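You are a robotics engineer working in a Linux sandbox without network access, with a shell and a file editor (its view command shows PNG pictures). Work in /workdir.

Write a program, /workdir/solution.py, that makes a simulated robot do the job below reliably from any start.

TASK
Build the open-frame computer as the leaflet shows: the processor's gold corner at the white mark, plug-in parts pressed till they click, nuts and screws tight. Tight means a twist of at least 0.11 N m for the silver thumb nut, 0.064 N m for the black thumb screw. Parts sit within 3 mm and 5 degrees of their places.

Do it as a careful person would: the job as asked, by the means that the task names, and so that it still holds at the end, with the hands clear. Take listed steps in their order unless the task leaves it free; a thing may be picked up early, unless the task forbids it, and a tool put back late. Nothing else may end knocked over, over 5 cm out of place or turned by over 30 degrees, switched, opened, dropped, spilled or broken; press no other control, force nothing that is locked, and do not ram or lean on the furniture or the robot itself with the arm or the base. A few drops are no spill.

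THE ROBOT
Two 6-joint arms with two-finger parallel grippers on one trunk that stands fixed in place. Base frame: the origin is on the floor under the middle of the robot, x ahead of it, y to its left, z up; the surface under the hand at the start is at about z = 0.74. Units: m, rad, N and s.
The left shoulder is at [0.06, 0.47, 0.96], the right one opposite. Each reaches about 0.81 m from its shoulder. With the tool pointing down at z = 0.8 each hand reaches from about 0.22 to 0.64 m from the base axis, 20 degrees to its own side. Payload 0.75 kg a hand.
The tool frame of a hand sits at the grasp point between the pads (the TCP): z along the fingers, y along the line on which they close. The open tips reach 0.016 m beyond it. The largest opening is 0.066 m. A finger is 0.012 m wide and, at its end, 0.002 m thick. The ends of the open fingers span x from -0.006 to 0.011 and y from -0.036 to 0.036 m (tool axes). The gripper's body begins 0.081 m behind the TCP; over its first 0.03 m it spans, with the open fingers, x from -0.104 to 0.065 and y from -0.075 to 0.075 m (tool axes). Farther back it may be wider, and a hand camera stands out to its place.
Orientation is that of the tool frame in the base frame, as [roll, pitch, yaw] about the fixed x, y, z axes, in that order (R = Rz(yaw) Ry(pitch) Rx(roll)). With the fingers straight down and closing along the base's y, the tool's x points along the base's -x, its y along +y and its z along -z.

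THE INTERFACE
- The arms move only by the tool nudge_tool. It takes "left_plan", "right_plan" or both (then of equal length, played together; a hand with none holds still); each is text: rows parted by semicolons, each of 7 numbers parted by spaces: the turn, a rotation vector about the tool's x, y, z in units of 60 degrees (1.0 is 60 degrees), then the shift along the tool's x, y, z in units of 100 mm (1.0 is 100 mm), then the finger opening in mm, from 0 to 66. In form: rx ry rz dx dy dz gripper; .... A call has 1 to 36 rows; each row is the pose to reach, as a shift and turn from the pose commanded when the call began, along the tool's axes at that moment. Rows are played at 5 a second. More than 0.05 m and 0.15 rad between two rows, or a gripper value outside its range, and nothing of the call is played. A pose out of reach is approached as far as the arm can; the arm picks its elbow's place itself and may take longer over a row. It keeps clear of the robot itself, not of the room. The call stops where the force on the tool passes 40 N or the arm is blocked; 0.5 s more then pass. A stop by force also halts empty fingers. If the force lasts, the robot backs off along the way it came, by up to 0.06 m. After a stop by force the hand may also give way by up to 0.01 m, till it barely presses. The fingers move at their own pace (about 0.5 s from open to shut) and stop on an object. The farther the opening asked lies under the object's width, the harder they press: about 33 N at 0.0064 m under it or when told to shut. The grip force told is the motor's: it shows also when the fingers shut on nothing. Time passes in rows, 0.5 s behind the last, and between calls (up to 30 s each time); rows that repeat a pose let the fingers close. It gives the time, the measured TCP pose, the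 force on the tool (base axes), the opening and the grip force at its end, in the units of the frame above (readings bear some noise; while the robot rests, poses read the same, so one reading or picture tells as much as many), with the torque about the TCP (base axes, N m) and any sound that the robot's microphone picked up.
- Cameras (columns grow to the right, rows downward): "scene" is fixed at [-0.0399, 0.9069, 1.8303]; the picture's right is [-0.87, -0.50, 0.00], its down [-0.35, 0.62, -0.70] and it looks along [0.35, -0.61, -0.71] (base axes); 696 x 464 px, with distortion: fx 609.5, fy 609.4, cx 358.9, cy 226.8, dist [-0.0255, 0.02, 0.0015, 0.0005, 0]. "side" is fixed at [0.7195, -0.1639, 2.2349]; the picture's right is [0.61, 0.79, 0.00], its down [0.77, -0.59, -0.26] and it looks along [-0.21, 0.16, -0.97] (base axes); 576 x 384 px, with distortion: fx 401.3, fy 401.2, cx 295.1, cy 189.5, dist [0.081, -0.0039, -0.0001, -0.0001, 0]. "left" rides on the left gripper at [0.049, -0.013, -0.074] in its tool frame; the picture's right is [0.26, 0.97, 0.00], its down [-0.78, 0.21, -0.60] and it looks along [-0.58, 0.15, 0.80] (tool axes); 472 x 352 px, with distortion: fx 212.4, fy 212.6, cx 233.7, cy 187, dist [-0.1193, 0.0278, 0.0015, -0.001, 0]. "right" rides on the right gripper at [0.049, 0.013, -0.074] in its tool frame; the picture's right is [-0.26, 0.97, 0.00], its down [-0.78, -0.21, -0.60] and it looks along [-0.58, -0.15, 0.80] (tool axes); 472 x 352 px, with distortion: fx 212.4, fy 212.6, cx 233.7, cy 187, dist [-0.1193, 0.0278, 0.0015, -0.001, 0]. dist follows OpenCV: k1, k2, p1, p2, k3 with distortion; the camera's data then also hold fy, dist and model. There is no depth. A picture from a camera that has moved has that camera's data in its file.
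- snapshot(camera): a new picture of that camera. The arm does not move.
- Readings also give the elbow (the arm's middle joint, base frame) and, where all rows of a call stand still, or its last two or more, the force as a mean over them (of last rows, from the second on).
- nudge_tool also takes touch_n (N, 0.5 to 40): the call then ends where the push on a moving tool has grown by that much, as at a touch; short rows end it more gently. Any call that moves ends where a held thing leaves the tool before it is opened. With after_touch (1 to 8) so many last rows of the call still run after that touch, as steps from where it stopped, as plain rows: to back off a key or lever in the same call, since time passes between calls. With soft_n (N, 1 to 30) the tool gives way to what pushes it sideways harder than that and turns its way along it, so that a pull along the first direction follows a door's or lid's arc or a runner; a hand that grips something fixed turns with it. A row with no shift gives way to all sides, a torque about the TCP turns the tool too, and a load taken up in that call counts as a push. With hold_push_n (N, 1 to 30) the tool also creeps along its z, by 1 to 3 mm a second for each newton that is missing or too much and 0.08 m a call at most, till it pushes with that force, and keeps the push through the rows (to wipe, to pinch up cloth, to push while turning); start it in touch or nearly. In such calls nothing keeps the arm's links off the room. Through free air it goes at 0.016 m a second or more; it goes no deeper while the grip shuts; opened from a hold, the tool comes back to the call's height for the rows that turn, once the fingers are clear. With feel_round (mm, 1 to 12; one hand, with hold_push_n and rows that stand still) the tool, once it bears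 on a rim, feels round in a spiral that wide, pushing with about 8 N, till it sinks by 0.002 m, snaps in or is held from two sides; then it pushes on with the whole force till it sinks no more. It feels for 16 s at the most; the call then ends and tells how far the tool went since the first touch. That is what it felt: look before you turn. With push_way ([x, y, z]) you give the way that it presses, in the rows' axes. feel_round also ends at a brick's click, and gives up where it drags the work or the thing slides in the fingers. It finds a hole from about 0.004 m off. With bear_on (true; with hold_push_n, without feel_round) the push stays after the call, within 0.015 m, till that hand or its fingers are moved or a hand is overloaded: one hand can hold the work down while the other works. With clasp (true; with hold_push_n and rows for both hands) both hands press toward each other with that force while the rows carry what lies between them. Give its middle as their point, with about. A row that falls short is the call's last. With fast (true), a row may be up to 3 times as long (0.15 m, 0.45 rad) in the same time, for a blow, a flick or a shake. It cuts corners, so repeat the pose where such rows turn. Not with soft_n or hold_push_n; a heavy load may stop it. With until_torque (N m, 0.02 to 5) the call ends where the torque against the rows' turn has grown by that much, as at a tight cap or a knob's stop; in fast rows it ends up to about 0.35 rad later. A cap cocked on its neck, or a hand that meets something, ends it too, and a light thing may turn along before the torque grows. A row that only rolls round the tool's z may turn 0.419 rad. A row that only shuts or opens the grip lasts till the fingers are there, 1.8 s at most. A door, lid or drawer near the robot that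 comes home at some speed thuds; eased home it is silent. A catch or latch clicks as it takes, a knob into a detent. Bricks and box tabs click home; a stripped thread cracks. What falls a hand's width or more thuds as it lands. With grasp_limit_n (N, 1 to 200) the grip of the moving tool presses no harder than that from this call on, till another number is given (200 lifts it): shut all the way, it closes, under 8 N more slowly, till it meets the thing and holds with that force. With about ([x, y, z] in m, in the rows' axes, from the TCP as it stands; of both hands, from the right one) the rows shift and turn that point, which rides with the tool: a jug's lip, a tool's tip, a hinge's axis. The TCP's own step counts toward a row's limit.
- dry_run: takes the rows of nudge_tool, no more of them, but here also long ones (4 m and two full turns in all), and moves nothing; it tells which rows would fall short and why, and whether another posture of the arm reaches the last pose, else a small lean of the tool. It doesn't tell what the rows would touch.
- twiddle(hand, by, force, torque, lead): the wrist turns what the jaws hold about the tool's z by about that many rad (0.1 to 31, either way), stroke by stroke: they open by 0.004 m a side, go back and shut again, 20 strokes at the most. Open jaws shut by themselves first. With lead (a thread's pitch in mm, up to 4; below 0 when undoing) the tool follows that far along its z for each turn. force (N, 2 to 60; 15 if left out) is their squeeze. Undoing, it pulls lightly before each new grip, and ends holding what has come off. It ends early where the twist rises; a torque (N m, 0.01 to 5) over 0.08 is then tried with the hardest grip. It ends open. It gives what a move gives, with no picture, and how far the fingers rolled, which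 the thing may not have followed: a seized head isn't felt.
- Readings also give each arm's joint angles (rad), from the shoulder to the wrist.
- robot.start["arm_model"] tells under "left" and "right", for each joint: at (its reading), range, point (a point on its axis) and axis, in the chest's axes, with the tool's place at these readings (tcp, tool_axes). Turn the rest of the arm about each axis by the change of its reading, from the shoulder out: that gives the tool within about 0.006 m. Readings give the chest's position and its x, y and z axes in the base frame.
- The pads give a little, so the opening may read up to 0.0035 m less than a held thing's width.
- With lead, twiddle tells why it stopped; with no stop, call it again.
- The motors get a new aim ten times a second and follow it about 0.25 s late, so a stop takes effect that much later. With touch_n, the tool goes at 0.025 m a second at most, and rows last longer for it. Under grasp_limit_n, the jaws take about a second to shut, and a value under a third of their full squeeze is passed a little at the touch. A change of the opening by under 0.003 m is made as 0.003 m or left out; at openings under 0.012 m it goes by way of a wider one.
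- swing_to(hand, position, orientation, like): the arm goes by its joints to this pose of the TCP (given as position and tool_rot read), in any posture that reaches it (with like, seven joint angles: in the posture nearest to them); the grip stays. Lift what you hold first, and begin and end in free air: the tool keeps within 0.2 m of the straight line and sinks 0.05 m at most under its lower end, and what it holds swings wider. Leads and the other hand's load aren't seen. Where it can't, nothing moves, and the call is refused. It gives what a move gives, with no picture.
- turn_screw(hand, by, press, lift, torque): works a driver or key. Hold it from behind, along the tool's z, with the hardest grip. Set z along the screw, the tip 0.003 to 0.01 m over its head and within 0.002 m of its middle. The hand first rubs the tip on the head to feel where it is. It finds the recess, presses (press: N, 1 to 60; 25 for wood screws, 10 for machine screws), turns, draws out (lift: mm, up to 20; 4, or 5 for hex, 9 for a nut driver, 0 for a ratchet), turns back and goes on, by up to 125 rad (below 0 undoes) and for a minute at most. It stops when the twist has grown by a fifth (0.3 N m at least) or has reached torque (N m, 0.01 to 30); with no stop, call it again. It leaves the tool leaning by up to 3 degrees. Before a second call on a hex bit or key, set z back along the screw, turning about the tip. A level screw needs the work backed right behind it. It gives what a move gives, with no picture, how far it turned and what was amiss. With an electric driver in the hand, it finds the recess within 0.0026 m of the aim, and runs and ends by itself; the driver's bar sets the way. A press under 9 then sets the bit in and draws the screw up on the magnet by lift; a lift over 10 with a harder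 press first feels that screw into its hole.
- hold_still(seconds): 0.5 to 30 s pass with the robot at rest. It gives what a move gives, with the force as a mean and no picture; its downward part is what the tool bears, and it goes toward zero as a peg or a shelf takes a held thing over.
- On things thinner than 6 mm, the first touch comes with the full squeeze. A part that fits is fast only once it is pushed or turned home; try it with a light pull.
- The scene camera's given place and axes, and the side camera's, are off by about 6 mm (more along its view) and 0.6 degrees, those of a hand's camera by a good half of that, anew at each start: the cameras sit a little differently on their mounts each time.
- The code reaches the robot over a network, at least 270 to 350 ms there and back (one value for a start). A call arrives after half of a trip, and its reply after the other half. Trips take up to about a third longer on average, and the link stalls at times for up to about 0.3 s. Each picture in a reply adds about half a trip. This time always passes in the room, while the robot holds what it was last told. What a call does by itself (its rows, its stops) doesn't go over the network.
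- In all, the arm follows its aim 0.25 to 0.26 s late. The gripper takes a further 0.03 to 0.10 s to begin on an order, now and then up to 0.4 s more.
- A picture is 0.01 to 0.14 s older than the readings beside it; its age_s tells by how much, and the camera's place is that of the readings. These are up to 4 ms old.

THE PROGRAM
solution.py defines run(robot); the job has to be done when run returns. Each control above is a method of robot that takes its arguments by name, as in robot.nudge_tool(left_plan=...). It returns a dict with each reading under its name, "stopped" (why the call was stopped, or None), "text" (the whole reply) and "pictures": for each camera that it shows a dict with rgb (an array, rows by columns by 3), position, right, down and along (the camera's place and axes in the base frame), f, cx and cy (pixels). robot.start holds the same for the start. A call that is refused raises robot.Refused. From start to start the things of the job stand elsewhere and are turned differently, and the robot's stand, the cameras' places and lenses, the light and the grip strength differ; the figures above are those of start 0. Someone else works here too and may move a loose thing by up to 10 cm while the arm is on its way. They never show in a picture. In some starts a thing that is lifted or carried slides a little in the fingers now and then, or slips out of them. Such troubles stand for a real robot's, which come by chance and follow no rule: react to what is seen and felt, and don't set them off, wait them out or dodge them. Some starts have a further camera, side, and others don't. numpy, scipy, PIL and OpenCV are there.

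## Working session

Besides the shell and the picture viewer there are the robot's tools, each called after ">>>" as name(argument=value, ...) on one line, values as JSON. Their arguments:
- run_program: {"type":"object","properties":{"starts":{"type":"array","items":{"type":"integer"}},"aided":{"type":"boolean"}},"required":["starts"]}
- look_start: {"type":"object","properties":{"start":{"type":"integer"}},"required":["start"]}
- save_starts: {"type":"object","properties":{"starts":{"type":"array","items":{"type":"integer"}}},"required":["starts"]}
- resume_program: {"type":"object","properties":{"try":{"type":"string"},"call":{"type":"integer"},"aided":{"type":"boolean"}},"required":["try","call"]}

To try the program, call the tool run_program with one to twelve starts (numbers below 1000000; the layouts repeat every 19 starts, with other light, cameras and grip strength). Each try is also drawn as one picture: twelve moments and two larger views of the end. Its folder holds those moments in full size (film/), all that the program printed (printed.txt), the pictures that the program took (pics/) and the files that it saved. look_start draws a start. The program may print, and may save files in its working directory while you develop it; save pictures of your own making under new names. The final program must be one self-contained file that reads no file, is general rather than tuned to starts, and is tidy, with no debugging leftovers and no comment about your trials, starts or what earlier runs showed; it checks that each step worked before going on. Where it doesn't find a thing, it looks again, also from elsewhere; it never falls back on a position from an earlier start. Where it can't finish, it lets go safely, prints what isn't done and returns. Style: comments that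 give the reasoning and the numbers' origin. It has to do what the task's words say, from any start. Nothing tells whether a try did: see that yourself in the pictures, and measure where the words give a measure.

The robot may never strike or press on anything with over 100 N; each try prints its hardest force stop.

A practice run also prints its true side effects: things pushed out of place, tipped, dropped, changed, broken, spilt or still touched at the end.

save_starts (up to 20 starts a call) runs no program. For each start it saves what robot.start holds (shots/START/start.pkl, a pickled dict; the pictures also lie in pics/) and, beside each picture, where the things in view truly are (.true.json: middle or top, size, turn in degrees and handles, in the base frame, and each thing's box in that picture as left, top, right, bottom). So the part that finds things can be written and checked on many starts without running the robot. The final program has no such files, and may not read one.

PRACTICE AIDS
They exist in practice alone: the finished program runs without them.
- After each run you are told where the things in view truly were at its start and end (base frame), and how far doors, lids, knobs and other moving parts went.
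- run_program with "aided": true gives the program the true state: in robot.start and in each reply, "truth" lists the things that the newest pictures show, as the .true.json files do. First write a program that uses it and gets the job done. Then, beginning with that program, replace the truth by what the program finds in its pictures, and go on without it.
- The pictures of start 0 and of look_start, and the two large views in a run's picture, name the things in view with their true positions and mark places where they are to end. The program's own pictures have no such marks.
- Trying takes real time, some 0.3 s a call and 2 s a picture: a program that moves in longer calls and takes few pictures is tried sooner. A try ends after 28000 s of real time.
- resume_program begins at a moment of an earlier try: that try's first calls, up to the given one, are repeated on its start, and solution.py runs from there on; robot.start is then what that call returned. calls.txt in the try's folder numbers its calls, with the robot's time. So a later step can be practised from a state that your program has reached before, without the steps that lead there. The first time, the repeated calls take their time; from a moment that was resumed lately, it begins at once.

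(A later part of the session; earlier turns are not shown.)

```bash
cd /workdir; cat src/h_moves.py src/i_find.py
```

```text
# ----------------------------------------------------------------------------------------------
# Moving about: what is free, a way there, and rows that the soft joints follow closely.
# ----------------------------------------------------------------------------------------------

LIMB = Shape(rod('hand', (0, 0), 38, (-30, 330), sides=8))


@functools.lru_cache(maxsize=8)
def hand_cloud(opening_mm):
    """Points on the hand, each with the room that it needs: the fingertips none, the far parts more."""
    finger = Shape(FINGER + PAD)
    tip, root = finger.cloud(2.2 * MM), finger.cloud(8 * MM)
    one = np.vstack([tip[tip[:, 2] > 0], root[root[:, 2] <= 0]]) + Y * opening_mm / 2 * MM
    points = np.vstack([one, one * [1, -1, 1], BODY.cloud(22 * MM)])
    return points, np.clip(-points[:, 2] * 0.06, 0, 8 * MM)


def effort(q):
    """A price for a posture: the arm is clumsy with a nearly straight elbow or wrist, and near its limits."""
    leeway = np.minimum(q - Arm.LOW, Arm.HIGH - q)
    return np.where(leeway.min(-1) > 0, np.exp(-np.maximum(leeway, 0) / 0.25) @ [1, 1, 1.5, 1, 1.5, 1], np.inf)


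def travel(a, b):
    """About how many seconds lie between two postures."""
    return (np.abs(b - a) * [2.2, 2, 1.6, 1.4, 1.4, 1.4]).max(-1)


class Mover(Bench):
    SAFE = 20 * MM  # the room kept on the way, where the ends allow it: a moving hand strays by a centimetre or more

    def __init__(self, robot):
        super().__init__(robot)
        self.floor = TABLE + 0.15  # nothing on the bench is taller; lowered once the bench has been seen

    def obstacles(self, arm, skip=(), other=True):
        found = [(KEEP_OFF, np.eye(4))] + [(t.part.shape, t.T) for t in self.things.values() if t.found and t.arm is not arm and t not in skip]
        if other:
            other = self.other(arm)
            *_, elbow, wrist = other.links(other.q)
            found += [(BODY, other.hand), (fingers(round(other.width / MM)), other.hand),
                      *((LIMB, pose(aligning(Z, b - a), a)) for a, b in ((other.shoulder, elbow), (elbow, wrist)))]
        return found

    def rooms(self, points, needs, obstacles):
        """For the table, the walls and each obstacle: the least gap to each set of points, less what each point needs."""
        count, flat = points.shape[1], points.reshape(-1, 3).astype(np.float32)
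        needs, rooms = np.broadcast_to(needs, count), np.full((len(obstacles) + 2, len(points)), Shape.REACH)
        rooms[0] = (points[..., 2] - needs).min(1) - self.floor
        rooms[1] = 0.635 - (np.abs(points[..., 1]) + needs).max(1)  # There may be a wall beyond the ends of the stand.
        for room, (shape, T) in zip(rooms[2:], obstacles):
            corners = apply(T, shape.outline)
            low, high = corners.min(0) - Shape.REACH, corners.max(0) + Shape.REACH
            near = np.nonzero(flat[:, 2] < high[2])[0]
            near = near[((flat[near] > low) & (flat[near] < high)).all(1)]
            if len(near):
                np.minimum.at(room, near // count, shape.gap(apply(inv(T), flat[near])) - needs[near % count])
        return rooms

    def hand_rooms(self, arm, q, opening, obstacles, load=None):
        """The same for the arm in each of these postures; load is more points that ride with the hand."""
        points, needs = hand_cloud(round(opening / MM))
        if load is not None:
            points, needs = np.vstack([points, load]), np.r_[needs, np.zeros(len(load))]
        points = apply(arm.hand_at(q), points)
        *_, elbow, wrist = arm.links(q)
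        forearm = elbow[:, None] + np.linspace(0.3, 1, 8)[:, None] * (wrist - elbow)[:, None]
        # The hand must also miss its own upper arm.
        upper = (elbow - arm.shoulder)[:, None]
        offset = points[:, ::4] - arm.shoulder
        along = np.clip((offset * upper).sum(2, keepdims=True) / arm.UPPER ** 2, 0, 1)
        return np.vstack([np.minimum(self.rooms(points, needs, obstacles), self.rooms(forearm, 0, obstacles) * 3 - 60 * MM),
                          np.linalg.norm(offset - along * upper, axis=2).min(1) - 60 * MM])

    def path_rooms(self, arm, path):
        if arm.held:
            return self.hand_rooms(arm, path, arm.width, self.obstacles(arm), apply(arm.held.estimate.value, arm.held.part.cloud))
        return self.hand_rooms(arm, path, arm.opening, self.obstacles(arm))

    @staticmethod
    def through(postures, seconds=0.06):
        """Postures close together along straight lines in the joints."""
        return np.vstack([postures[:1]] + [np.linspace(a, b, int(travel(a, b) / seconds) + 2)[1:]
                                           for a, b in zip(postures, postures[1:])])

    def is_free(self, arm, postures, end_rooms, safe):
        """Near its ends a way may come as close to a thing as the end itself does."""
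        for seconds in (0.35, 0.06):
            path = self.through(postures, seconds)
            gone = np.r_[0, np.cumsum(travel(path[:-1], path[1:]))]
            gained = np.maximum(np.array([gone, gone[-1] - gone]) - 0.25, 0) * 1.5 * safe
            wanted = np.minimum((end_rooms[..., None] + gained).min(1) - 2 * MM, safe)
            if (self.path_rooms(arm, path) < wanted).any():
                return False
        return True

    def rising(self, arm, q):
        """Postures 2 cm apart that take the hand up: aslant where something is close, and inward as far as the reach calls for."""
        heights, T = np.arange(0, 0.21, 0.02)[:, None, None], arm.fk(q)
        inward = unit((arm.shoulder - T[:3, 3]) * [1, 1, 0]) * np.arange(0, 0.2, 0.005)[:, None]
        best = None
        for slant in (0 * X, *(rz(np.arange(0, 360, 45)) @ X / 2), *(rz(np.arange(0, 360, 45)) @ X)):
            options = arm.ik(moved(T, Z * heights + slant * np.minimum(heights, 0.06) + inward))
            way = [q, *(np.clip(o[np.argmax(o[:, 2] > arm.LOW[2])], arm.LOW, arm.HIGH) for o in options[1:])]
            rooms = self.path_rooms(arm, self.through(way[:6], 0.06)).min(0, initial=12 * MM)
            if best is None or rooms[1:].min() + rooms.mean() > best[0]:
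                best = rooms[1:].min() + rooms.mean(), way
            if (np.diff(rooms) > -0.5 * MM).all():
                break
        return best[1]

    def route(self, arm, goal):
        """Postures to pass on a free way to the goal: straight, else over the top, else by a random detour."""
        end_rooms = self.path_rooms(arm, np.array([arm.q, goal]))
        if self.is_free(arm, [arm.q, goal], end_rooms, self.SAFE):
            return [arm.q, goal]
        ups, downs = self.rising(arm, arm.q), self.rising(arm, goal)
        ways = [ups[:a + 1] + downs[b::-1] for a, b in itertools.product((0, 2, 4, 6, 10), repeat=2)]
        ways.sort(key=lambda way: travel(np.array(way[:-1]), np.array(way[1:])).sum())
        for a, b in RANDOM.integers(11, size=(40, 2)):
            middle = (ups[a] + downs[b]) / 2 + RANDOM.normal(size=6) * [0.4, 0.3, 0.3, 0.5, 0.4, 0.5]
            ways.append([*ups[:a + 1], np.clip(middle, arm.LOW, arm.HIGH), *downs[b::-1]])
        for safe, way in itertools.product((self.SAFE, self.SAFE / 2, self.SAFE / 4, 0), ways):
            if self.is_free(arm, way, end_rooms, safe):
                return way
        raise Trouble('no free way for the arm')

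    def follow(self, arm, path, speeds, wobble=0):
        """Plays a fine path at these speeds (m a row). Each joint is led by its friction in the way that it goes."""
        poses = arm.fk(path)
        shift = np.linalg.norm(np.diff(poses[:, :3, 3], axis=0), axis=1)
        angle = np.linalg.norm(turn_of(poses[1:, :3, :3] @ poses[:-1, :3, :3].swapaxes(1, 2)), axis=1)
        time = np.maximum(np.maximum(shift / speeds, angle / np.minimum(0.11, speeds * 6)), travel(path[:-1], path[1:]) / 0.25)
        time = np.r_[0, np.cumsum(time + 1e-6)]
        ticks = np.linspace(0, time[-1], int(time[-1]) + 2)
        rows = np.stack([np.interp(ticks, time, joint) for joint in path.T], 1)
        lead = np.tanh(np.diff(rows, axis=0) / 1.5e-3) * np.abs(arm.FRICTION) * 0.75
        rows = [q - arm.sag(q) for q in rows[1:]]
        if wobble:
            rows = arm.wobbling(rows, wobble)
        else:
            rows = [*(rows + lead), rows[-1] + lead[-1], rows[-1]]
        arm.play(rows)

    def go(self, arm, goal, opening=None):
        """To a posture by a free way, slower where there is little room."""
        arm.opening = opening or arm.opening
        path = self.through(self.route(arm, goal))
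        self.follow(arm, path, np.clip(self.path_rooms(arm, path).min(0)[1:] * 1.5, 10 * MM, 36 * MM))

    def rise(self, arm):
        self.follow(arm, self.through(self.rising(arm, arm.q)[:3]), 10 * MM)

    def park(self, arm):
        """Folds an arm up over its own end of the bench."""
        goal = np.array([0.0, -0.55, 1.9, 0.0, 1.5, 0.0])
        if travel(arm.q, goal) > 0.1:
            self.go(arm, goal)

    def clear_for(self, arm, *places):
        """Takes the other arm away if it is near these places."""
        other = self.other(arm)
        if not other.held and min(norm((other.hand[:3, 3] - place)[:2]) for place in places) < 0.33:
            self.park(other)

    def note(self, *words):
        pass

    def slide(self, arm, hand, speed=12 * MM, wobble=0):
        """Takes the hand straight to a pose."""
        step = change(arm.hand, hand)
        shares = np.linspace(0, 1, 3 + int(norm(step[:3]) / (4 * MM) + norm(step[3:]) / 0.03))
        path = arm.joints_for(changed(arm.hand, shares[:, None] * step))
        if arm.leeway(path).min() < -0.15:
            raise Trouble('a straight move is out of reach')
        self.follow(arm, path, speed, wobble)

    def viewpoint(self, arm, target, distance, elevations=(75, 60, 45), points=None, price=None, skip=None, avoid=()):
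        """A posture that shows the target in the half of the picture that the fingers leave free."""
        azimuth, elevation, roll = (a.ravel() * DEG for a in np.meshgrid(np.arange(0, 360, 20), elevations, np.arange(0, 360, 20)))
        R = spin(2, azimuth) @ spin(1, np.pi / 2 + elevation) @ spin(2, roll)
        cameras = pose(R @ aligning([0, -0.25, 1], Z), target - R[..., 2] * distance)
        q = arm.joints_for(cameras @ inv(arm.mount.value))
        cost = effort(q) + 0.3 * travel(arm.q, q) + 0.3 * (elevations[0] * DEG - elevation) + (price(cameras) if price else 0)
        obstacles, best = self.obstacles(arm, [skip]), None
        order = np.argsort(cost)[:np.isfinite(cost).sum()]
        for first in range(0, len(order), 30):
            batch = order[first:first + 30]
            for k in batch[self.hand_rooms(arm, q[batch], arm.OPEN, self.obstacles(arm) + list(avoid)).min(0) > 15 * MM]:
                hidden = 0 if points is None else self.hidden(cameras[k, :3, 3], points, obstacles)
                if best is None or cost[k] + 4 * hidden < best[0]:
                    best = cost[k] + 4 * hidden, q[k]
            if best and (best[0] < cost[batch[-1]] or first > 200):
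                break
        if best is None:
            raise Trouble('no place to look from')
        return best[1]

    @staticmethod
    def hidden(eye, points, obstacles):
        """The share of the points that an eye cannot see."""
        covered = np.zeros(len(points), bool)
        for shape, T in obstacles:
            hit, depth, *_ = shape.cast(apply(inv(T), eye), (points - eye) @ T[:3, :3])
            covered[hit[depth < 0.96]] = True
        return covered.mean()


# ----------------------------------------------------------------------------------------------
# Finding things.
# ----------------------------------------------------------------------------------------------

# Where each part stands in its holder, if it is there.
HOLDERS = {
    'processor': ('left tray', at(-115.4, 55.5, 14.4)), 'heat shield': ('left tray', at(-55, 55, 6)),
    'memory 1': ('left tray', at(-50, -40, 6)), 'memory 2': ('left tray', at(-50, -88, 6)),
    'disk': ('left tray', at(100, -75, 6)), 'socket frame': ('right tray', at(-50, 45, 14)),
    'sound card': ('right tray', at(20.1, -8.2, 7)), 'fan': ('left tray', at(10, 50, 6)),
    'cooler': ('left tray', at(114.5, 50, 6)), 'graphics card': ('right tray', at(90.6, 23.9, 7))}


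@functools.cache
def as_sought(name, gone):
    """A tray is plain grey and may be half covered, so it is sought together with the parts that stand in it."""
    if not name.endswith('tray'):
        return PARTS[name]
    solids = PARTS[name].shape.solids
    for other, (holder, T) in list(HOLDERS.items())[:7]:
        if holder == name and other not in gone:
            solids = solids + placed(PARTS[other.rstrip(' 12')].shape.solids, T[:3, 3] / MM)
    return Part(Shape(solids))


class MAP:
    """A grid over the bench, for maps of heights above the table."""
    LOW, STEP, SHAPE = np.array([0.1, -0.7]), 3 * MM, (300, 467)

    @classmethod
    def cells(cls, points):
        cells = np.clip(np.rint((points[..., :2] - cls.LOW) / cls.STEP), 0, np.subtract(cls.SHAPE, 1)).astype(np.int32)
        return cells[..., 0], cells[..., 1]


def region_round(place, reach):
    """A rectangle round a place, as far as it is on the table and within reach."""
    return np.clip(np.array([place[:2] - reach, place[:2] + reach]), (0.17, -0.6), (0.82, 0.6))


def within(region, place):
    return bool(((place[:2] > region[0]) & (place[:2] < region[1])).all())


def pushed(mm):
    """The doubt about something that may have slid on the table by about so much."""
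    return spread(np.array([mm, mm, 0]), np.array([0, 0, mm / 4]))


Guess = collections.namedtuple('Guess', 'merit T belief colour')


class Finder(Mover):
    GOOD = 0.38  # the merit of a right guess is 0.4 to 0.75, that of a wrong one mostly under 0.35

    def evidence(self, views):
        return [Evidence(self.refresh(view)) for view in views]

    def heights(self, skip=None):
        """The height of the known things over each cell of the map."""
        heights = np.zeros(MAP.SHAPE, np.float32)
        solids = [apply(thing.T, corners) for thing in self.things.values() if thing.found and thing is not skip
                  for corners in thing.part.shape.corners]
        for corners in sorted(solids, key=lambda corners: corners[:, 2].max()):
            cv2.fillConvexPoly(heights, cv2.convexHull(np.column_stack(MAP.cells(corners)[::-1])), corners[:, 2].max() - TABLE)
        return heights

    def map_clutter(self, views):
        """Marks where the pictures show something else than the table or a tray, such as a cable."""
        xy = MAP.LOW + np.moveaxis(np.indices(MAP.SHAPE), 0, -1) * MAP.STEP
        points, odd, seen = np.insert(xy, 2, TABLE, axis=2), 0, 0.1
        for e in self.evidence(views):
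            pixels, depth = e.view.project(points)
            sight = e.view.inside(pixels) & (depth > 0.05) & (depth < e.view.lookup(e.depth, pixels) + 15 * MM)
            odd, seen = odd + sight * (e.view.lookup(e.known - e.anything, pixels) < -2), seen + sight
        self.clutter = (cv2.blur(odd / seen, (3, 3)) > 0.4).astype(np.float32)

    def oddness(self, thing):
        """From 0 to 2: how far a loose thing is from lying as it can, and how deep it is in something else."""
        tilt = np.arccos(np.clip((thing.part.rests @ (thing.T @ thing.part.likes)[:, 2, :3].T).max(), -1, 1))
        points = apply(thing.T, thing.part.cloud)
        gaps = [points[:, 2] - TABLE, *(t.part.shape.gap(apply(inv(t.T), points))
                                        for t in self.things.values() if t.found and t is not thing)]
        return np.clip(tilt / (25 * DEG) - 0.3, 0, 1) + np.clip(abs(np.min(gaps)) / (6 * MM) - 0.5, 0, 1)

    def weigh(self, thing, evidence, T, cov, J=None, lying=True):
        """Tries a pose in the views that show most of it. Its merit is mainly the share of edges that fit."""
        before, shape = self.belief.saved(), thing.part.shape
        self.put(thing, T, cov, J)
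        seen = np.array([e.score(shape, T[None])[1][0] for e in evidence])
        fits = [self.track(thing, evidence[k].view, 0.1) for k in np.argsort(-seen)[:3] if seen[k] >= min(0.15 * seen.max(), 600)]
        gain, pixels = np.sum([e.score(shape, (e.T @ inv(self.refresh(e.view).T) @ thing.T)[None]) for e in evidence], 0)[:, 0]
        edges = sum(fit.quality * fit.weight for fit in fits) / (sum(fit.weight for fit in fits) + 10)
        merit = edges + 0.06 * gain / (pixels + 30) - (0.1 * self.oddness(thing) if thing.part.loose and lying else 0)
        guess = Guess(merit, thing.T, self.belief.saved(), gain / (pixels + 30))
        self.belief.restore(before)
        thing.found = False
        return guess

    def guesses(self, thing, evidence, places, count=6):
        """Poses near these places, the best first."""
        part = thing.part
        if part.loose:
            yaws, cov = np.arange(0, 360, 15), spread(0.1 * part.shape.radius / MM + 1.5, 9)
        else:  # These stand flat on the table and roughly face the robot.
            yaws, cov = np.arange(-45, 46, 15), spread(np.array([20, 20, 0.3]), np.array([0.1, 0.1, 5]))
        # A part that has dropped may lie on the board, whose slots and sockets are up to 26 mm high.
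        levels = np.clip(cv2.medianBlur(self.heights(), 5)[MAP.cells(places)] - 6 * MM, 0, 20 * MM) * part.loose
        found = sorted((search(part, evidence, place, count, yaws, level) for place, level in zip(places, levels)),
                       key=lambda poses: -poses[0][0])
        found = [[(score, T) for score, T in poses if part.loose or T[0, 0] > 0.6] for poses in found]
        poses = [T for rank, poses in enumerate(found) for _, T in poses[:max(1, count - 3 * rank)]]
        return sorted((self.weigh(thing, evidence, T, cov) for T in poses), key=lambda guess: -guess.merit)

    def adopt(self, thing, guess, least):
        if guess.merit > least:
            self.belief.restore(guess.belief)
            thing.found = True
        return thing.found

    def in_holder(self, thing):
        holder, local = HOLDERS[thing.name]
        holder = self.things[holder]
        return holder.T @ local, spread(1.2, 1.5), lever(holder.T[:3, :3] @ local[:3, 3]) @ holder.J

    def track_fixed(self, thing, view):
        """The frame and the trays only stand on the table. One that is in plain view but does not fit has been pushed along."""
        fit = self.track(thing, view, 0.3)
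        if fit.quality < 0.3 and fit.weight > 80:
            before = self.belief.saved()
            self.belief.loosen(thing.estimate, pushed(12))
            again = self.track(thing, view, 0.42)
            self.note('refit', thing.name, fit.quality, fit.weight, again.quality, change(fit.T, again.T)[:3] / MM)
            if again.quality <= 0.42:
                self.belief.restore(before)
                thing.misfits += fit.quality < 0.15
        elif fit.quality > 0.3:
            thing.misfits = 0

    def glance(self, arm, *things):
        """A picture from where the hand is. The fixed things in it tell where that is; then the named things are fitted."""
        view = self.view(arm)
        for name in ('frame', 'left tray', 'right tray'):
            if self.things[name].found:
                self.track_fixed(self.things[name], view)
        view.fits = [self.track(thing, view) for thing in things]
        return view

    def look(self, target, distance, elevations=(75, 60, 45), points=None, earlier=(), arms=None, skip=None):
        """Looks at a place with the hand that is better placed, and from another side than in the earlier views."""
        def price(cameras):
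            ways = -cameras[:, :3, 2]
            return sum(2.5 * np.exp((ways @ -view.T[:3, 2] - 1) / 0.12) for view in earlier)

        arms = arms or sorted(self.arms, key=lambda arm: norm(arm.shoulder - target))
        for arm, farther in itertools.product(arms, (0, 0.04, 0.1)):
            if not arm.held:
                with contextlib.suppress(Trouble):
                    self.clear_for(arm, target)
                    self.go(arm, self.viewpoint(arm, target, distance + farther, elevations, points, price, skip), arm.OPEN)
                    return self.glance(arm)
        raise Trouble('no place to look from')

    def seek(self, thing, region, views=()):
        """Finds a loose thing: from afar, then from near by and from other sides until one pose clearly wins."""
        thing.found, views, part = False, list(views), thing.part
        distance = np.clip(0.115 + 1.5 * part.shape.radius, 0, 0.27)
        low, high = np.array(region)
        spots = (low + (high - low) * share for share in itertools.cycle([(0.5, 0.5), (0.3, 0.8), (0.7, 0.2), (0.3, 0.2), (0.7, 0.8)]))
        for attempt in range(11):
            guesses, near = [], []
            if views:
                evidence = self.evidence(views[-4:])
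                guesses = self.guesses(thing, evidence, seeds(part.shape, evidence, region, 3 if part.shape.radius > 0.03 else 5))
            if guesses:
                best = guesses[0]
                middle = apply(best.T, part.shape.centre)
                near = [view for view in views if hasattr(view, 'aim') and norm(view.aim - middle) < 0.02 + part.shape.radius / 2]
                rival = max((g.merit for g in guesses if apart(part, g.T, best.T) > 0.45), default=0)
                self.note('seek', thing.name, attempt, best.merit, rival, len(near), middle, best.T[2, :3])
                if near and best.merit - rival > (0.12, 0.06, 0)[min(len(near), 3) - 1] and self.adopt(thing, best, self.GOOD - 0.02 * len(near)):
                    return
            if guesses and best.merit > 0.2 and len(near) < 3:
                # While the hand goes there, the guess stands in as an obstacle.
                self.put(thing, best.T, spread(5, 5))
                points = apply(best.T, part.cloud[::7])
                views.append(self.look(middle, distance, points=points[points[:, 2] > middle[2]], earlier=near, skip=thing))
                views[-1].aim, thing.found = middle, False
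            else:
                views.append(self.look(np.r_[next(spots), TABLE], 0.27, (80, 65), earlier=views[-2:]))
        raise Trouble(f'the {thing.kind} was not found')

    def find_fixed(self, name, region, views, least):
        thing = self.things[name]
        for attempt in range(4):
            evidence = self.evidence(views[-4:])
            thing.part = as_sought(name, tuple(other for other in HOLDERS if self.things[other].found))
            guesses = self.guesses(thing, evidence, seeds(thing.part.shape, evidence, region, 2), 5)
            thing.part = PARTS[name]
            if guesses and self.adopt(thing, guesses[0], least):
                return
            views.append(self.look(np.r_[np.mean(region, 0), TABLE], 0.36, (70, 55), earlier=views[-2:]))
        raise Trouble(f'the {name} was not found')

    def check_trays(self):
        """A tray that the pictures no longer show in its place is sought anew. What stood in it has gone along."""
        for tray in (self.things[name] for name in ('left tray', 'right tray') if self.things[name].misfits >= 2):
            view = self.look(tray.centre, 0.33, (80, 70))
            if tray.misfits:
                inside = [thing for name, thing in self.things.items() if HOLDERS.get(name, [None])[0] == tray.name
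                          and thing.found and norm(change(thing.T, self.in_holder(thing)[0])[:3]) < 15 * MM]
                for thing in (tray, *inside):
                    thing.found = False
                before = tray.T
                with contextlib.suppress(Trouble):
                    self.find_fixed(tray.name, region_round(tray.centre, 0.13), [view], 0.42)
                self.note('TRAY', tray.found, change(before, tray.T) / np.repeat([MM, DEG], 3))
                tray.found, tray.misfits = True, 0
                for thing in inside:
                    self.put(thing, *self.in_holder(thing))
```

```bash
cd /workdir; cat src/i_small.py; cat dev/x7.py dev/wrap.py dev/lg.sh dev/show.py
```

```text
# ----------------------------------------------------------------------------------------------
# Nuts and screws are too small and too plain for a search by colour. They are spotted as marks on
# the bare table or tray, and then every way that they can lie is tried in close pictures.
# ----------------------------------------------------------------------------------------------

def blurred(image, sigma):
    return cv2.GaussianBlur(image.astype(np.float32), (0, 0), sigma)


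def square(half):
    return np.stack(np.meshgrid(*[np.arange(-half, half + 1.0)] * 2), -1)


def lies(kind, step):
    """Turns of a nut or screw, about step degrees apart. A nut may also lean on an edge, or rest on its cone."""
    tilts = (0, 16, 47, 90, 180) if kind == 'nut' else (0, 90, 180)
    return np.array([rz(yaw) @ ry(tilt) for tilt in tilts
                     for yaw in np.linspace(0, 360, max(1, int(360 * np.sin(tilt * DEG) / step)), endpoint=False)])


class Match:
    """How well a nut or screw fits one picture, for each of some turns and each shift of up to 11 pixels round a place."""
    SHIFT, HALF = 11, 28

    def __init__(self, kind, evidence, place, turns):
        view, part = evidence.view, PARTS[kind]
        pixel, depth = view.project(place)
        self.view, self.pixel, self.scale = view, pixel, view.f / depth * MM
        shiny, dark = self.signs(kind, evidence, square(self.HALF + self.SHIFT) + pixel.round())
        shifts = square(self.SHIFT).reshape(-1, 2) / self.scale * MM @ view.T[:3, :2].T
        patch = square(self.HALF) + pixel.round()
        rays = view.rays(patch)
        # The camera's own place is only good to about 1.5 mm.
        slack = -0.03 * ((square(4) / self.scale / 1.5) ** 2).sum(-1)
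        self.scores = []
        for R in turns:
            view.scene[kind] = part.shape, pose(R, place - R @ part.centre)
            far, _, material, normal = view.cast(patch, {kind: view.scene[kind]})
            area = (far < view.lookup(evidence.depth, patch) + 12 * MM) / self.scale ** 2
            # Metal only stands out where it mirrors what is overhead, not where it mirrors the ground.
            sky = 0.5 + 0.5 * (rays - 2 * (rays * normal).sum(-1, keepdims=True) * normal)[..., 2] / np.linalg.norm(rays, axis=-1)
            score = sum(cv2.matchTemplate(np.float32(sign), np.float32(weight * (material == MATERIAL[name])), cv2.TM_CCORR)
                        for sign, weight, name in ((shiny, area * sky, 'metal'), (dark, area, 'black')))
            edges = Edges(view, kind, view.scene[kind][1], 0.7)
            if edges.count >= 8:
                edges.weight = np.maximum(edges.weight, 0.7)
                score += edges.score(np.c_[shifts, 0 * shifts]).reshape(score.shape) / (edges.weight.sum() + 5)
            # As a nut, anything scores some 0.25 more. With that taken off, the two kinds can be compared.
            self.scores.append(grey_dilation(score - 0.25 * (kind == 'nut'), structure=slack, mode='nearest'))
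        del view.scene[kind]

    def signs(self, kind, evidence, pixels):
        """What a square mm of metal, and one of black, adds to the score at these pixels (weights set on close pictures).

        The ends of a nut are told by the spot of its hole, those of a screw by the bright streak of its stem.
        """
        light, metal, black = (self.view.lookup(plane, pixels) for plane in (
            self.view.image[..., 0], evidence.gain(MATERIAL['metal']), evidence.gain(MATERIAL['black'])))
        if kind == 'nut':  # Unlike a thin shadow, a hole is darker than what lies on both sides of it along any line.
            grid = square(int(4 * self.scale))
            lines = (np.abs(grid @ rz(np.arange(0, 180, 30))[:, :2, 0].T) < 0.6) & ((grid ** 2).sum(-1) < len(grid) ** 2 / 4)[..., None]
            dark, bright = (np.min([cv2.morphologyEx(light, hat, np.uint8(line)) for line in lines.T], 0)
                            for hat in (cv2.MORPH_BLACKHAT, cv2.MORPH_TOPHAT))
            # It is the brighter of the two where the face round it mirrors something dark.
            return 1e-3 * metal, 0.07 * (np.minimum(np.maximum(dark, 0.6 * bright), 0.7) - 0.12)
        disc = cv2.getStructuringElement(cv2.MORPH_ELLIPSE, (int(6.5 * self.scale) | 1,) * 2)
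        return 2e-3 * metal + 0.017 * np.minimum(cv2.morphologyEx(light, cv2.MORPH_TOPHAT, disc), 0.8), 4e-4 * black

    def at(self, turn_index, places):
        cells = np.float32(self.view.project(places)[0] - self.pixel + self.SHIFT)
        return cv2.remap(self.scores[turn_index], cells[None], None, cv2.INTER_LINEAR)[0]


Spot = collections.namedtuple('Spot', 'score kind T place')


class Surveyor(Finder):
    # In close pictures a nut scores 0.25 or more and a bare place 0.16 at most; a screw 0.39 or more and a shadow up to 0.29.
    SMALL_GOOD = {'nut': 0.21, 'screw': 0.33}

    def ground(self):
        """The map of heights, without pins and the like."""
        return cv2.medianBlur(self.heights(), 5)

    def marks(self, kind, evidence, region, count):
        """Places where the ground differs from the ground round it: darker for a screw, brighter or in hue for a nut."""
        step = 1.5 * MM
        xy = np.stack(np.meshgrid(*(np.arange(a, b, step) for a, b in zip(*region))), -1)
        height, heat, sights = self.ground()[MAP.cells(xy)], 0, 0.5
        for e in evidence:
            pixels, depth = e.view.project(np.dstack([xy, TABLE + height]))
            image = cv2.remap(e.image, np.float32(pixels), None, cv2.INTER_LINEAR)
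            sight = e.view.inside(pixels) & (depth > 0.04) & (depth < e.view.lookup(e.depth, pixels) + 5 * MM)
            odd, plain = np.zeros(height.shape), np.zeros(height.shape)
            for level in (0, 6, 17.5):  # the table, a tray, and the screws' block or the board
                flat = weight = cv2.erode(np.uint8(sight & (np.abs(height / MM - level) < 2)), np.ones((3, 3)))
                for _ in range(2):
                    off = image - blurred(image * weight[..., None], 10) / (blurred(weight, 10)[..., None] + 1e-6)
                    weight = flat * np.exp(-(off ** 2).sum(-1) / 0.1)
                sign = (np.maximum(off[..., 0], 0) + 1.5 * np.linalg.norm(off[..., 1:], axis=-1) - 0.08 if kind == 'nut'
                        else -off[..., 0] - 0.15)
                odd, plain = odd + flat * np.clip(sign, 0, 0.45), plain + flat
            spot = blurred(odd, 3.3) / np.maximum(blurred(plain, 3.3), 0.5) - 0.8 * blurred(odd, 10) / np.maximum(blurred(plain, 10), 0.3)
            # The part's middle is some 7 mm up, so it shows against the ground behind it.
            behind = np.float32((xy + (xy - e.T[:2, 3]) * 7 * MM / (e.T[2, 3] - TABLE) - xy[0, 0]) / step)
            seen = cv2.remap(np.minimum(2 * blurred(plain, 3.3), 1), behind, None, cv2.INTER_LINEAR)
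            heat, sights = heat + cv2.remap(spot, behind, None, cv2.INTER_LINEAR) * seen, sights + seen
        heat = np.float32(heat / sights)
        peaks = (heat >= cv2.dilate(heat, np.ones((11, 11)))) & (heat > 0.01)
        return np.dstack([xy, TABLE + height + 7 * MM])[peaks][np.argsort(-heat[peaks])[:count]]

    def ranking(self, kind, matches, place, turns):
        """For each turn the best score and pose within 7 mm of a place, resting on the ground; the best first."""
        part, xy, ground = PARTS[kind], square(10).reshape(-1, 2) * 0.7 * MM + place[:2], self.ground()
        levels = np.concatenate([spread_by(ground, np.ones((3, 3)))[MAP.cells(xy)] for spread_by in (cv2.erode, cv2.dilate)])
        points = part.shape.points - part.centre
        thick, ranked = np.linalg.norm(points[:, :2], axis=1) > 3 * MM, []
        for k, R in enumerate(turns):
            # A screw's stem may reach down into a hole.
            places = np.c_[np.r_[xy, xy], TABLE + np.maximum(levels - (points[thick] @ R[2]).min(), -(points @ R[2]).min())]
            scores = np.mean([match.at(k, places) for match in matches], 0) - 0.04 * (R[2, 2] < -0.9)
            ranked.append(Spot(scores.max(), kind, pose(R, places[scores.argmax()] - R @ part.centre), places[scores.argmax()]))
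        return sorted(ranked, key=lambda spot: -spot.score)

    def best_lie(self, kind, evidence, place, step):
        turns = lies(kind, step)
        return self.ranking(kind, [Match(kind, e, place, turns) for e in evidence], place, turns)[0]

    def loose_small(self):
        return [thing for thing in self.things.values() if thing.kind in ('nut', 'screw') and not (thing.base or thing.arm)]

    @staticmethod
    def leniency(thing):
        """A part that was sought in vain may lie in a shadow. If less is asked, at worst the fingers shut on nothing."""
        return min(0.025 * thing.misfits, 0.08)

    def inspect(self, thing, place):
        """Looks closely at a place, from above and then from the sides, until one way of lying clearly wins."""
        for each in self.loose_small():
            each.found &= each is not thing and norm(each.centre - place) > 14 * MM
        turns, evidence, matches = lies(thing.kind, 12), [], []
        for margin in (np.inf, 0.2, 0.12, 0.06, 0):
            views = [e.view for e in evidence]
            evidence += self.evidence([self.look(place, 0.125, (60, 45, 75) if views else (85, 75, 60), place[None], views)])
            matches.append(Match(thing.kind, evidence[-1], place, turns))
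            best, *others = self.ranking(thing.kind, matches, place, turns)
            place, rival = best.place, next(spot for spot in others if spot.T[:3, 2] @ best.T[:3, 2] < 0.8)
            self.note('inspect', thing.name, best.score, rival.score, place * 1e3, best.T[:3, 2])
            if best.score < self.SMALL_GOOD[thing.kind] - 0.1 / len(evidence) - self.leniency(thing):
                return False
            if best.score - rival.score >= margin:
                break
        other = self.best_lie('screw' if thing.kind == 'nut' else 'nut', evidence[:3], place, 20)
        self.note('as other', other.score)
        if other.score > best.score:
            return False
        about = lever(best.T[:3, 3] - place)
        doubt = about @ spread(np.array([2, 2, 1]), np.array([3, 3, 6])) @ about.T
        return self.adopt(thing, self.weigh(thing, evidence, best.T, doubt, lying=False), -np.inf)

    def sweep(self, region):
        """Views from 0.19 m that cover a region between them."""
        counts = np.ceil((region[1] - region[0]) / (0.18, 0.13)).astype(int)
        views = []
        for cell in np.ndindex(*counts):
            with contextlib.suppress(Trouble):
                place = np.r_[region[0] + (region[1] - region[0]) * (cell + np.array(0.5)) / counts, TABLE + 6 * MM]
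                views.append(self.look(place, 0.19, (80, 65), earlier=views[-1:]))
        return views

    def spot_small(self, region):
        """The likely places of the loose nuts and screws in a region. They are put there roughly, to keep the fingers off them."""
        views, loose, spots = self.sweep(region), self.loose_small(), []
        self.check_trays()
        for thing in loose:
            thing.found &= not within(region, thing.centre)
        evidence = self.evidence(views)
        for kind in sorted({thing.kind for thing in loose}):
            for place in self.marks(kind, evidence, region, 8 if kind == 'nut' else 5):
                sights = [e for e in evidence if e.at(place[None], np.zeros(1, int))[2][0]]
                if sights:
                    spots.append(self.best_lie(kind, sorted(sights, key=lambda e: norm(e.T[:3, 3] - place))[:2], place, 45))
        spots = [spot for spot in sorted(spots, key=lambda spot: -spot.score)
                 if all(other.score < spot.score + 0.15 or norm(other.place - spot.place) > 14 * MM for other in spots)]
        self.note('marks', *[f'{spot.kind[0]}{spot.score:.2f}@{spot.place[0]*1e3:.0f},{spot.place[1]*1e3:.0f}' for spot in spots[:9]])
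        for spot, thing in itertools.product(spots, loose):
            vacant = all(norm(each.centre - spot.place) > 14 * MM for each in loose if each.found)
            if thing.kind == spot.kind and spot.score > self.SMALL_GOOD[spot.kind] and vacant and not thing.found:
                self.put(thing, spot.T, spread(3, 10))
        return spots

    def seek_small(self, thing, region, rejected):
        spots = [spot for spot in self.spot_small(region) if spot.kind == thing.kind and spot.score > 0.02
                 and all(norm(spot.place - place) > 10 * MM for place in rejected)]
        for spot in spots[:4]:
            if self.inspect(thing, spot.place):
                return
            rejected.append(spot.place)
        thing.found, thing.misfits = False, thing.misfits + 1
        raise Trouble(f'the {thing.kind} was not found')

    def home_region(self, thing):
        """Round the holder that a part belongs to, as far as it may have tumbled."""
        holder, local = HOLDERS.get(thing.name, ('right tray', at(-135, 0, 0)))
        return region_round((self.things[holder].T @ local)[:3, 3], (0.2, 0.2) if thing.name in HOLDERS else (0.085, 0.19))

    def find(self, thing):
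        """Seeks a thing round where it last was, then where it belongs, then farther and farther afield."""
        last, home, rejected = thing.centre, self.home_region(thing), []
        regions = [home, region_round(np.mean(home, 0), (0.22, 0.3))]
        if last[2] > TABLE:
            regions.insert(int(thing.part.round and within(home, last)), region_round(last, (0.13, 0.13)))
            regions.append(region_round(last, (0.25, 0.3)))
        for region in regions:
            with contextlib.suppress(Trouble):
                return self.seek_small(thing, region, rejected) if thing.part.round else self.seek(thing, region)
        raise Trouble(f'the {thing.kind} was not found')

    def find_gold(self, thing):
        """The processor's outline is the same after a quarter turn. Only the yellow of one corner tells how it lies."""
        turns, corner = pose(rz(np.arange(4) * 90)), np.array([(-18, 18, 2), (-18, 15, 2), (-15, 18, 2), (-16, 16, 2)]) * MM
        views, yellow = [], 0
        for _ in range(3):
            views.append(self.look(thing.centre, 0.125, (85, 75, 60), apply(thing.T @ turns, corner[0] + Z * 4 * MM), views, skip=thing))
            self.track(thing, views[-1])
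            yellow += views[-1].lookup(views[-1].image[..., 2], views[-1].project(apply(thing.T @ turns, corner))[0]).mean(1)
            self.note('gold', yellow)
            if np.diff(np.sort(yellow))[-1] > 0.5:  # Gold reads 1.3 or more, the board 0.5 at most.
                break
        thing.estimate.value = thing.estimate.value @ turns[np.argmax(yellow)]

    def confirm(self, thing, view):
        """Makes sure that a view shows a thing where it is believed to be."""
        if thing.part.round:
            thing.found = False
            match = Match(thing.kind, self.evidence([view])[0], thing.centre, [thing.T[:3, :3]])
            quality = match.at(0, thing.centre + np.insert(square(3).reshape(-1, 2), 2, 0, axis=1) * MM).max()
            thing.found = quality > 0.12 - self.leniency(thing)
            if thing.found:
                self.track(thing, view)
        else:
            least = 0.25 - 1.3 * self.leniency(thing)
            quality = self.track(thing, view, least).quality
            thing.found = quality > least
        self.note('confirm', thing.name, quality)
        if not thing.found:
            thing.misfits += 1
            raise Trouble(f'the {thing.kind} is not where it was')

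    def survey(self):
        """Looks over the bench from above the tallest thing, and finds everything on it."""
        views = {arm: [self.view(arm, self.link.start['pictures'][arm.side])] for arm in self.arms}
        for arm in self.arms:
            self.track_fingers(views[arm][0])
            views[arm].append(self.look(np.array([0.41, 0.06 * arm.sign, TABLE]), 0.36, (70, 60), arms=[arm]))
            self.track_fingers(views[arm][1])
            if arm.side == 'left':
                self.find_fixed('frame', ((0.25, -0.25), (0.6, 0.25)), views[arm], 0.5)
            middle = self.things['frame'].centre[:2]
            for shift, distance, elevations in (((0, 0.31), 0.36, (80, 70)), ((0.17, 0.33), 0.34, (65, 55))):
                views[arm].append(self.look(np.r_[middle + shift * np.array([1, arm.sign]), TABLE], distance, elevations, arms=[arm]))
            beside = middle + [0, 0.31 * arm.sign]
            self.find_fixed(arm.side + ' tray', (beside - 0.15, beside + 0.15), views[arm], 0.42)
            evidence = self.evidence(views[arm][1:])
            for name, (holder, _) in HOLDERS.items():
                if holder == arm.side + ' tray':
                    self.adopt(self.things[name], self.weigh(self.things[name], evidence, *self.in_holder(self.things[name])), 0.22)
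        left, right = self.arms
        for name, region, arm, least in (('leaflet', ((0.6, -0.5), (0.9, 0.1)), right, 0.8), ('cloth', ((0.6, -0.1), (0.95, 0.5)), left, 0.2)):
            with contextlib.suppress(Trouble):
                self.find_fixed(name, region, views[arm][:], least)
        for thing in sorted(self.things.values(), key=lambda thing: -thing.part.shape.radius):
            if thing.name in HOLDERS and not thing.found:
                with contextlib.suppress(Trouble):
                    self.seek(thing, self.home_region(thing), views[self.arms[HOLDERS[thing.name][0] == 'right tray']])
        self.map_clutter(views[left][1:] + views[right][1:])
        self.floor = TABLE
        self.spot_small(self.home_region(self.things['nut 1']))
class X7(Builder):
    def report(B, word, step):
        super().report(word, step)
        if word in ('let go', 'DONE'): tell(B, step.name.rstrip(' 12').replace('heat ', ''))
    def shove(B, thing, leg):
        tell(B, thing.kind); super().shove(thing, leg); B.glance(leg.arm); tell(B, thing.kind)
SKIP = json.load(open('/workdir/dev/skip.json'))
def run(robot):
    B = make(X7, robot); t0 = time.time(); failed = []
    try:
        if not B.label: B.survey(); B.mark('surveyed')
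    except Exception as e:
        B.note('FAILED survey', traceback.format_exc()[-700:]); return
    B.note('not found', [k for k, t in B.things.items() if not t.found])
    names = [s.name for s in STEPS]
    for step in STEPS[names.index(B.label) + 1 if B.label in names else 0:]:
        if str(START) in SKIP and not any(w in step.name for w in SKIP[str(START)].split()): continue
        if step.base in failed: continue
        B.note('STEP', step.name); t1 = B.tap.t; B.tap.cap = t1 + SKIP.get('cap', 700)
        try: B.install(step)
        except Exception as e:
            B.note('FAILED', step.name, repr(e)[:150] if isinstance(e, Trouble) else traceback.format_exc()[-900:]); failed.append(step.name)
            try:
                if not isinstance(e, Trouble): B.recover(B.things[step.name])
                B.finish()
            except Exception as e: B.note('FAILED finish', traceback.format_exc()[-900:]); break
            if len(failed) > 2: break
        B.tap.cap = 1e9; B.mark(step.name); B.note('TOOK', step.name, B.tap.t - t1, 'real', time.time() - t0, 'cpu', time.process_time())
    B.note('END', failed, B.link.catches); B.finish(); print('failed:', failed)


# ---- development wrapper ----
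import pickle, os, time, traceback, glob, json
START = int(os.getcwd().split('start')[-1].split('_')[0]) if 'start' in os.getcwd() else -1
def fmt(w):
    if isinstance(w, (float, np.floating)): return '%.3g' % w
    if isinstance(w, (list, tuple, np.ndarray)): return '[' + ' '.join(fmt(x) if not isinstance(x, (float, np.floating)) else '%g' % round(float(x), 3 if np.abs(np.array(w, float)).max() < 1 else 1) for x in w) + ']'
    return str(w)
class Tap:
    def __init__(s, robot):
        s.robot, s.start, s.n, s.t = robot, robot.start, 0, robot.start['t']
        s.log = open('log.txt', 'w'); s.calls = open('calls.pkl', 'wb'); s.Refused = getattr(robot, 'Refused', Exception); s.truth = {}
    cap = 1e9
    def __getattr__(s, name):
        def call(**kw):
            if s.t > getattr(s, 'cap', 1e9): s.cap = 1e9; raise TimeoutError('step cap')
            r = getattr(s.robot, name)(**kw); s.n += 1; s.t = r.get('t') or s.t; s.last = r
            for t in r.get('truth') or []:
                if isinstance(t, dict): s.truth.setdefault(t['name'], []).append((s.t, t))
            extra = [l for l in r.get('text', '').split('\n') if l and not l.startswith(('t:', 'left', 'right', 'chest', 'stops so far'))]
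            if name != 'snapshot' and (extra or r.get('stopped')): s.say('  *', name, r.get('stopped'), ' / '.join(extra)[:400])
            pickle.dump((s.n, name, kw, {k: v for k, v in r.items() if k != 'pictures'}), s.calls); s.calls.flush()
            return r
        return call
    def say(s, *w): s.log.write('%d %.0f ' % (s.n, s.t) + ' '.join(fmt(x) for x in w) + '\n'); s.log.flush()
def snapshot_state(B):
    return dict(catches=list(B.link.catches), slips=B.link.slips, belief=B.belief.saved(), floor=B.floor, clutter=np.packbits(B.clutter > 0) if hasattr(B, 'clutter') else None, things={k: (t.found, t.arm and t.arm.side, {'_base': t.base and t.base.name} | {a: b for a, b in vars(t).items() if a not in ('estimate', 'arm', 'found', 'part', 'base')}) for k, t in B.things.items()},
                arms=[{a: b for a, b in vars(arm).items() if isinstance(b, (np.ndarray, float, int))} for arm in B.arms])
def restore_state(B, st):
    B.belief.restore(st['belief']); B.floor = st['floor']; B.link.catches = list(st.get('catches', [])); B.link.slips = st.get('slips', 0)
    if st.get('clutter') is not None: B.clutter = np.unpackbits(st['clutter'])[:np.prod(MAP.SHAPE)].reshape(MAP.SHAPE).astype(np.float32)
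    for arm, d in zip(B.arms, st['arms']): vars(arm).update(d); arm.held = None
    for k, (f, side, d) in st['things'].items():
        t = B.things[k]; vars(t).update(d); t.found = f; t.arm = side and B.arms[side == 'right']
        t.base = B.things.get(d.get('_base')); vars(t).pop('_base', None)
        if t.arm: t.arm.held = t
def make(cls, robot):
    tap = Tap(robot); resumed = robot.start['t'] > 0; os.makedirs('/workdir/states', exist_ok=True)
    if resumed: tap.start = pickle.load(open(f'/workdir/shots/{START % 19}/start.pkl', 'rb'))
    class Dev(cls):
        def note(s, *w): tap.say(*w)
        def view(s, arm, picture=None):
            picture = picture or s.link.call('snapshot', camera=arm.side)['pictures'][arm.side]
            pickle.dump(dict(n=tap.n, side=arm.side, pic=picture, state=snapshot_state(s)), views); views.flush()
            return super().view(arm, picture)
        def mark(s, label):
            s.fingers_to(s.arms[0], s.arms[0].opening, 1)
            pickle.dump((label, snapshot_state(s)), open(f'/workdir/states/{START}_{tap.t:.1f}.pkl', 'wb')); tap.say('MARK', label)
    views = open('views.pkl', 'wb'); B = Dev(tap); B.label = None; B.tap = tap
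    if resumed:
        f = min(glob.glob(f'/workdir/states/{START}_*.pkl'), key=lambda f: abs(float(f.split('_')[-1][:-4]) - robot.start['t']))
        B.label, st = pickle.load(open(f, 'rb')); restore_state(B, st); tap.say('resumed', f, B.label)
        for arm in B.arms: arm.reply = robot.start
    return B
def small_truth(B, kind):
    ts = [t for f in glob.glob(f'/workdir/shots/{START % 19}/pics/*.true.json') for t in json.load(open(f))['things'] if 'thumb ' + kind in t['name']]
    ts = list({tuple(t['centre']): t for t in ts}.values())
    new = [(tt, t) for k, v in B.tap.truth.items() if 'thumb ' + kind in k for tt, t in v]
    if new:
        last = max(tt for tt, t in new); now = [t for tt, t in new if tt == last]
        if len(now) == 2: ts = now
        else:
            B.known = getattr(B, 'known', {}); old = B.known.get(kind, ts)
            k = int(np.argmin([norm(np.array(o['centre']) - now[0]['centre']) for o in old])); ts = [now[0], old[1 - k]]
        B.known = {**getattr(B, 'known', {}), kind: ts}
    return sorted((t for t in ts if abs(t['centre'][1] - B.things['frame'].T[1, 3]) > .13 and t['centre'][2] < .78), key=lambda t: (t['tilt'], t['centre'][1]))
def tell(B, word):
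    for k, v in B.tap.truth.items():
        if word in k:
            for tt, t in v[-2:]:
                if tt == v[-1][0]: B.note('   truth', k, tt, t['centre'], t['yaw'], t['tilt'], t['foot_top_z'])
def self_shift(B):
    t = [v for k, v in B.tap.truth.items() if k == 'card holder'][0][-1][1]
    return np.r_[B.things['right tray'].T[:2, 3] - t['centre'][:2], 0]
#!/bin/bash
# lg.sh RUN START FROM TO [all]
f=runs/0$1_start$2/log.txt
if [ -z "$5" ]; then cut -c1-175 $f | awk -v a=$3 -v b=$4 '$1>=a && $1<=b' | grep -v " fits \| looked \| refit \| seek \| MARK "; else cut -c1-175 $f | awk -v a=$3 -v b=$4 '$1>=a && $1<=b'; fi
"""show.py RUN n,n,n [names] [half] : pictures of a run with the fitted models"""
from replay import *
from mock import Mock
import os
S=build.load('z'); _c=os.getcwd(); os.chdir('/tmp'); exec(open('/workdir/dev/wrap.py').read(),S.__dict__); os.chdir(_c)
import replay; replay.S=S
def records(f):
    with open(f,'rb') as h:
        while True:
            try: yield pickle.load(h)
            except EOFError: return
def rundir(r): return r if os.path.isdir(r) else glob.glob(f'/workdir/runs/*{r.split("_")[0]}_start{r.split("_")[1]}')[0]
def views(r): return {v['n']:v for v in records(rundir(r)+'/views.pkl')}
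def calls(r): return {c[0]:c for c in records(rundir(r)+'/calls.pkl')}
def bench(r,rec,cls=None):
    B=(cls or getattr(S,'Builder',S.Handler))(Mock(int(rundir(r).split('start')[-1].split('_')[0])%19)); S.restore_state(B,rec['state']); return B,B.arms[rec['side']=='right']
def zoomed(v,p,names,half=.05,size=380):
    px,d=v.project(np.array(p)); r=half*v.f/d; sc=size/2/r; k=4 if sc>3 else 2
    im=overlay(v,names,k) if names else cv2.resize((255*(v.rgb/255.)**(1/1.4)).astype(np.uint8),None,fx=k,fy=k,interpolation=cv2.INTER_CUBIC); c=(px+.5)*k
    return np.ascontiguousarray(cv2.warpAffine(im,np.array([[sc/k,0,size/2-c[0]*sc/k],[0,sc/k,size/2-c[1]*sc/k]]),(size,size))[::-1,::-1])
def grid(ims,cols=4):
    ims=list(ims)
    while len(ims)%cols and len(ims)>cols: ims.append(ims[0]*0)
    save(np.vstack([np.hstack(ims[i:i+cols]) for i in range(0,len(ims),cols)]))
def label(im,t): cv2.putText(im,str(t),(4,16),0,.55,(255,255,0),1); return im
def truths(r,name):
    for n,c in calls(r).items():
        for t in c[3].get('truth') or []:
            if name in t['name']: yield n,t['centre'],t['yaw'],t['tilt']
if __name__=='__main__':
    ims=[]; names=sys.argv[2].split(','); half=float(sys.argv[3])/1000
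    for spec in sys.argv[1].split('+'):
        r,ns=spec.split(':'); V=views(r)
        for n in (min(V,key=lambda k:abs(k-int(x))) for x in ns.split(",")):
            B,arm=bench(r,V[n]); B.link.robot.snapshot=lambda camera:{'pictures':{camera:V[n]['pic']}}
            th=[B.things[k] for k in names]; v=B.refresh(B.glance(arm,*[t for t in th if t.found]))
            nm=[k for k in names if k in v.scene] if len(sys.argv)<5 else []
            ims.append(label(zoomed(v,S.apply(th[0].T,th[0].part.shape.centre),nm,half) if half else np.ascontiguousarray(overlay(v,nm or [arm.side+' fingers'],1)[::-1,::-1][40:-40,40:-40]),f'{r} {n}'))
    grid(ims,4 if half else 3)
```

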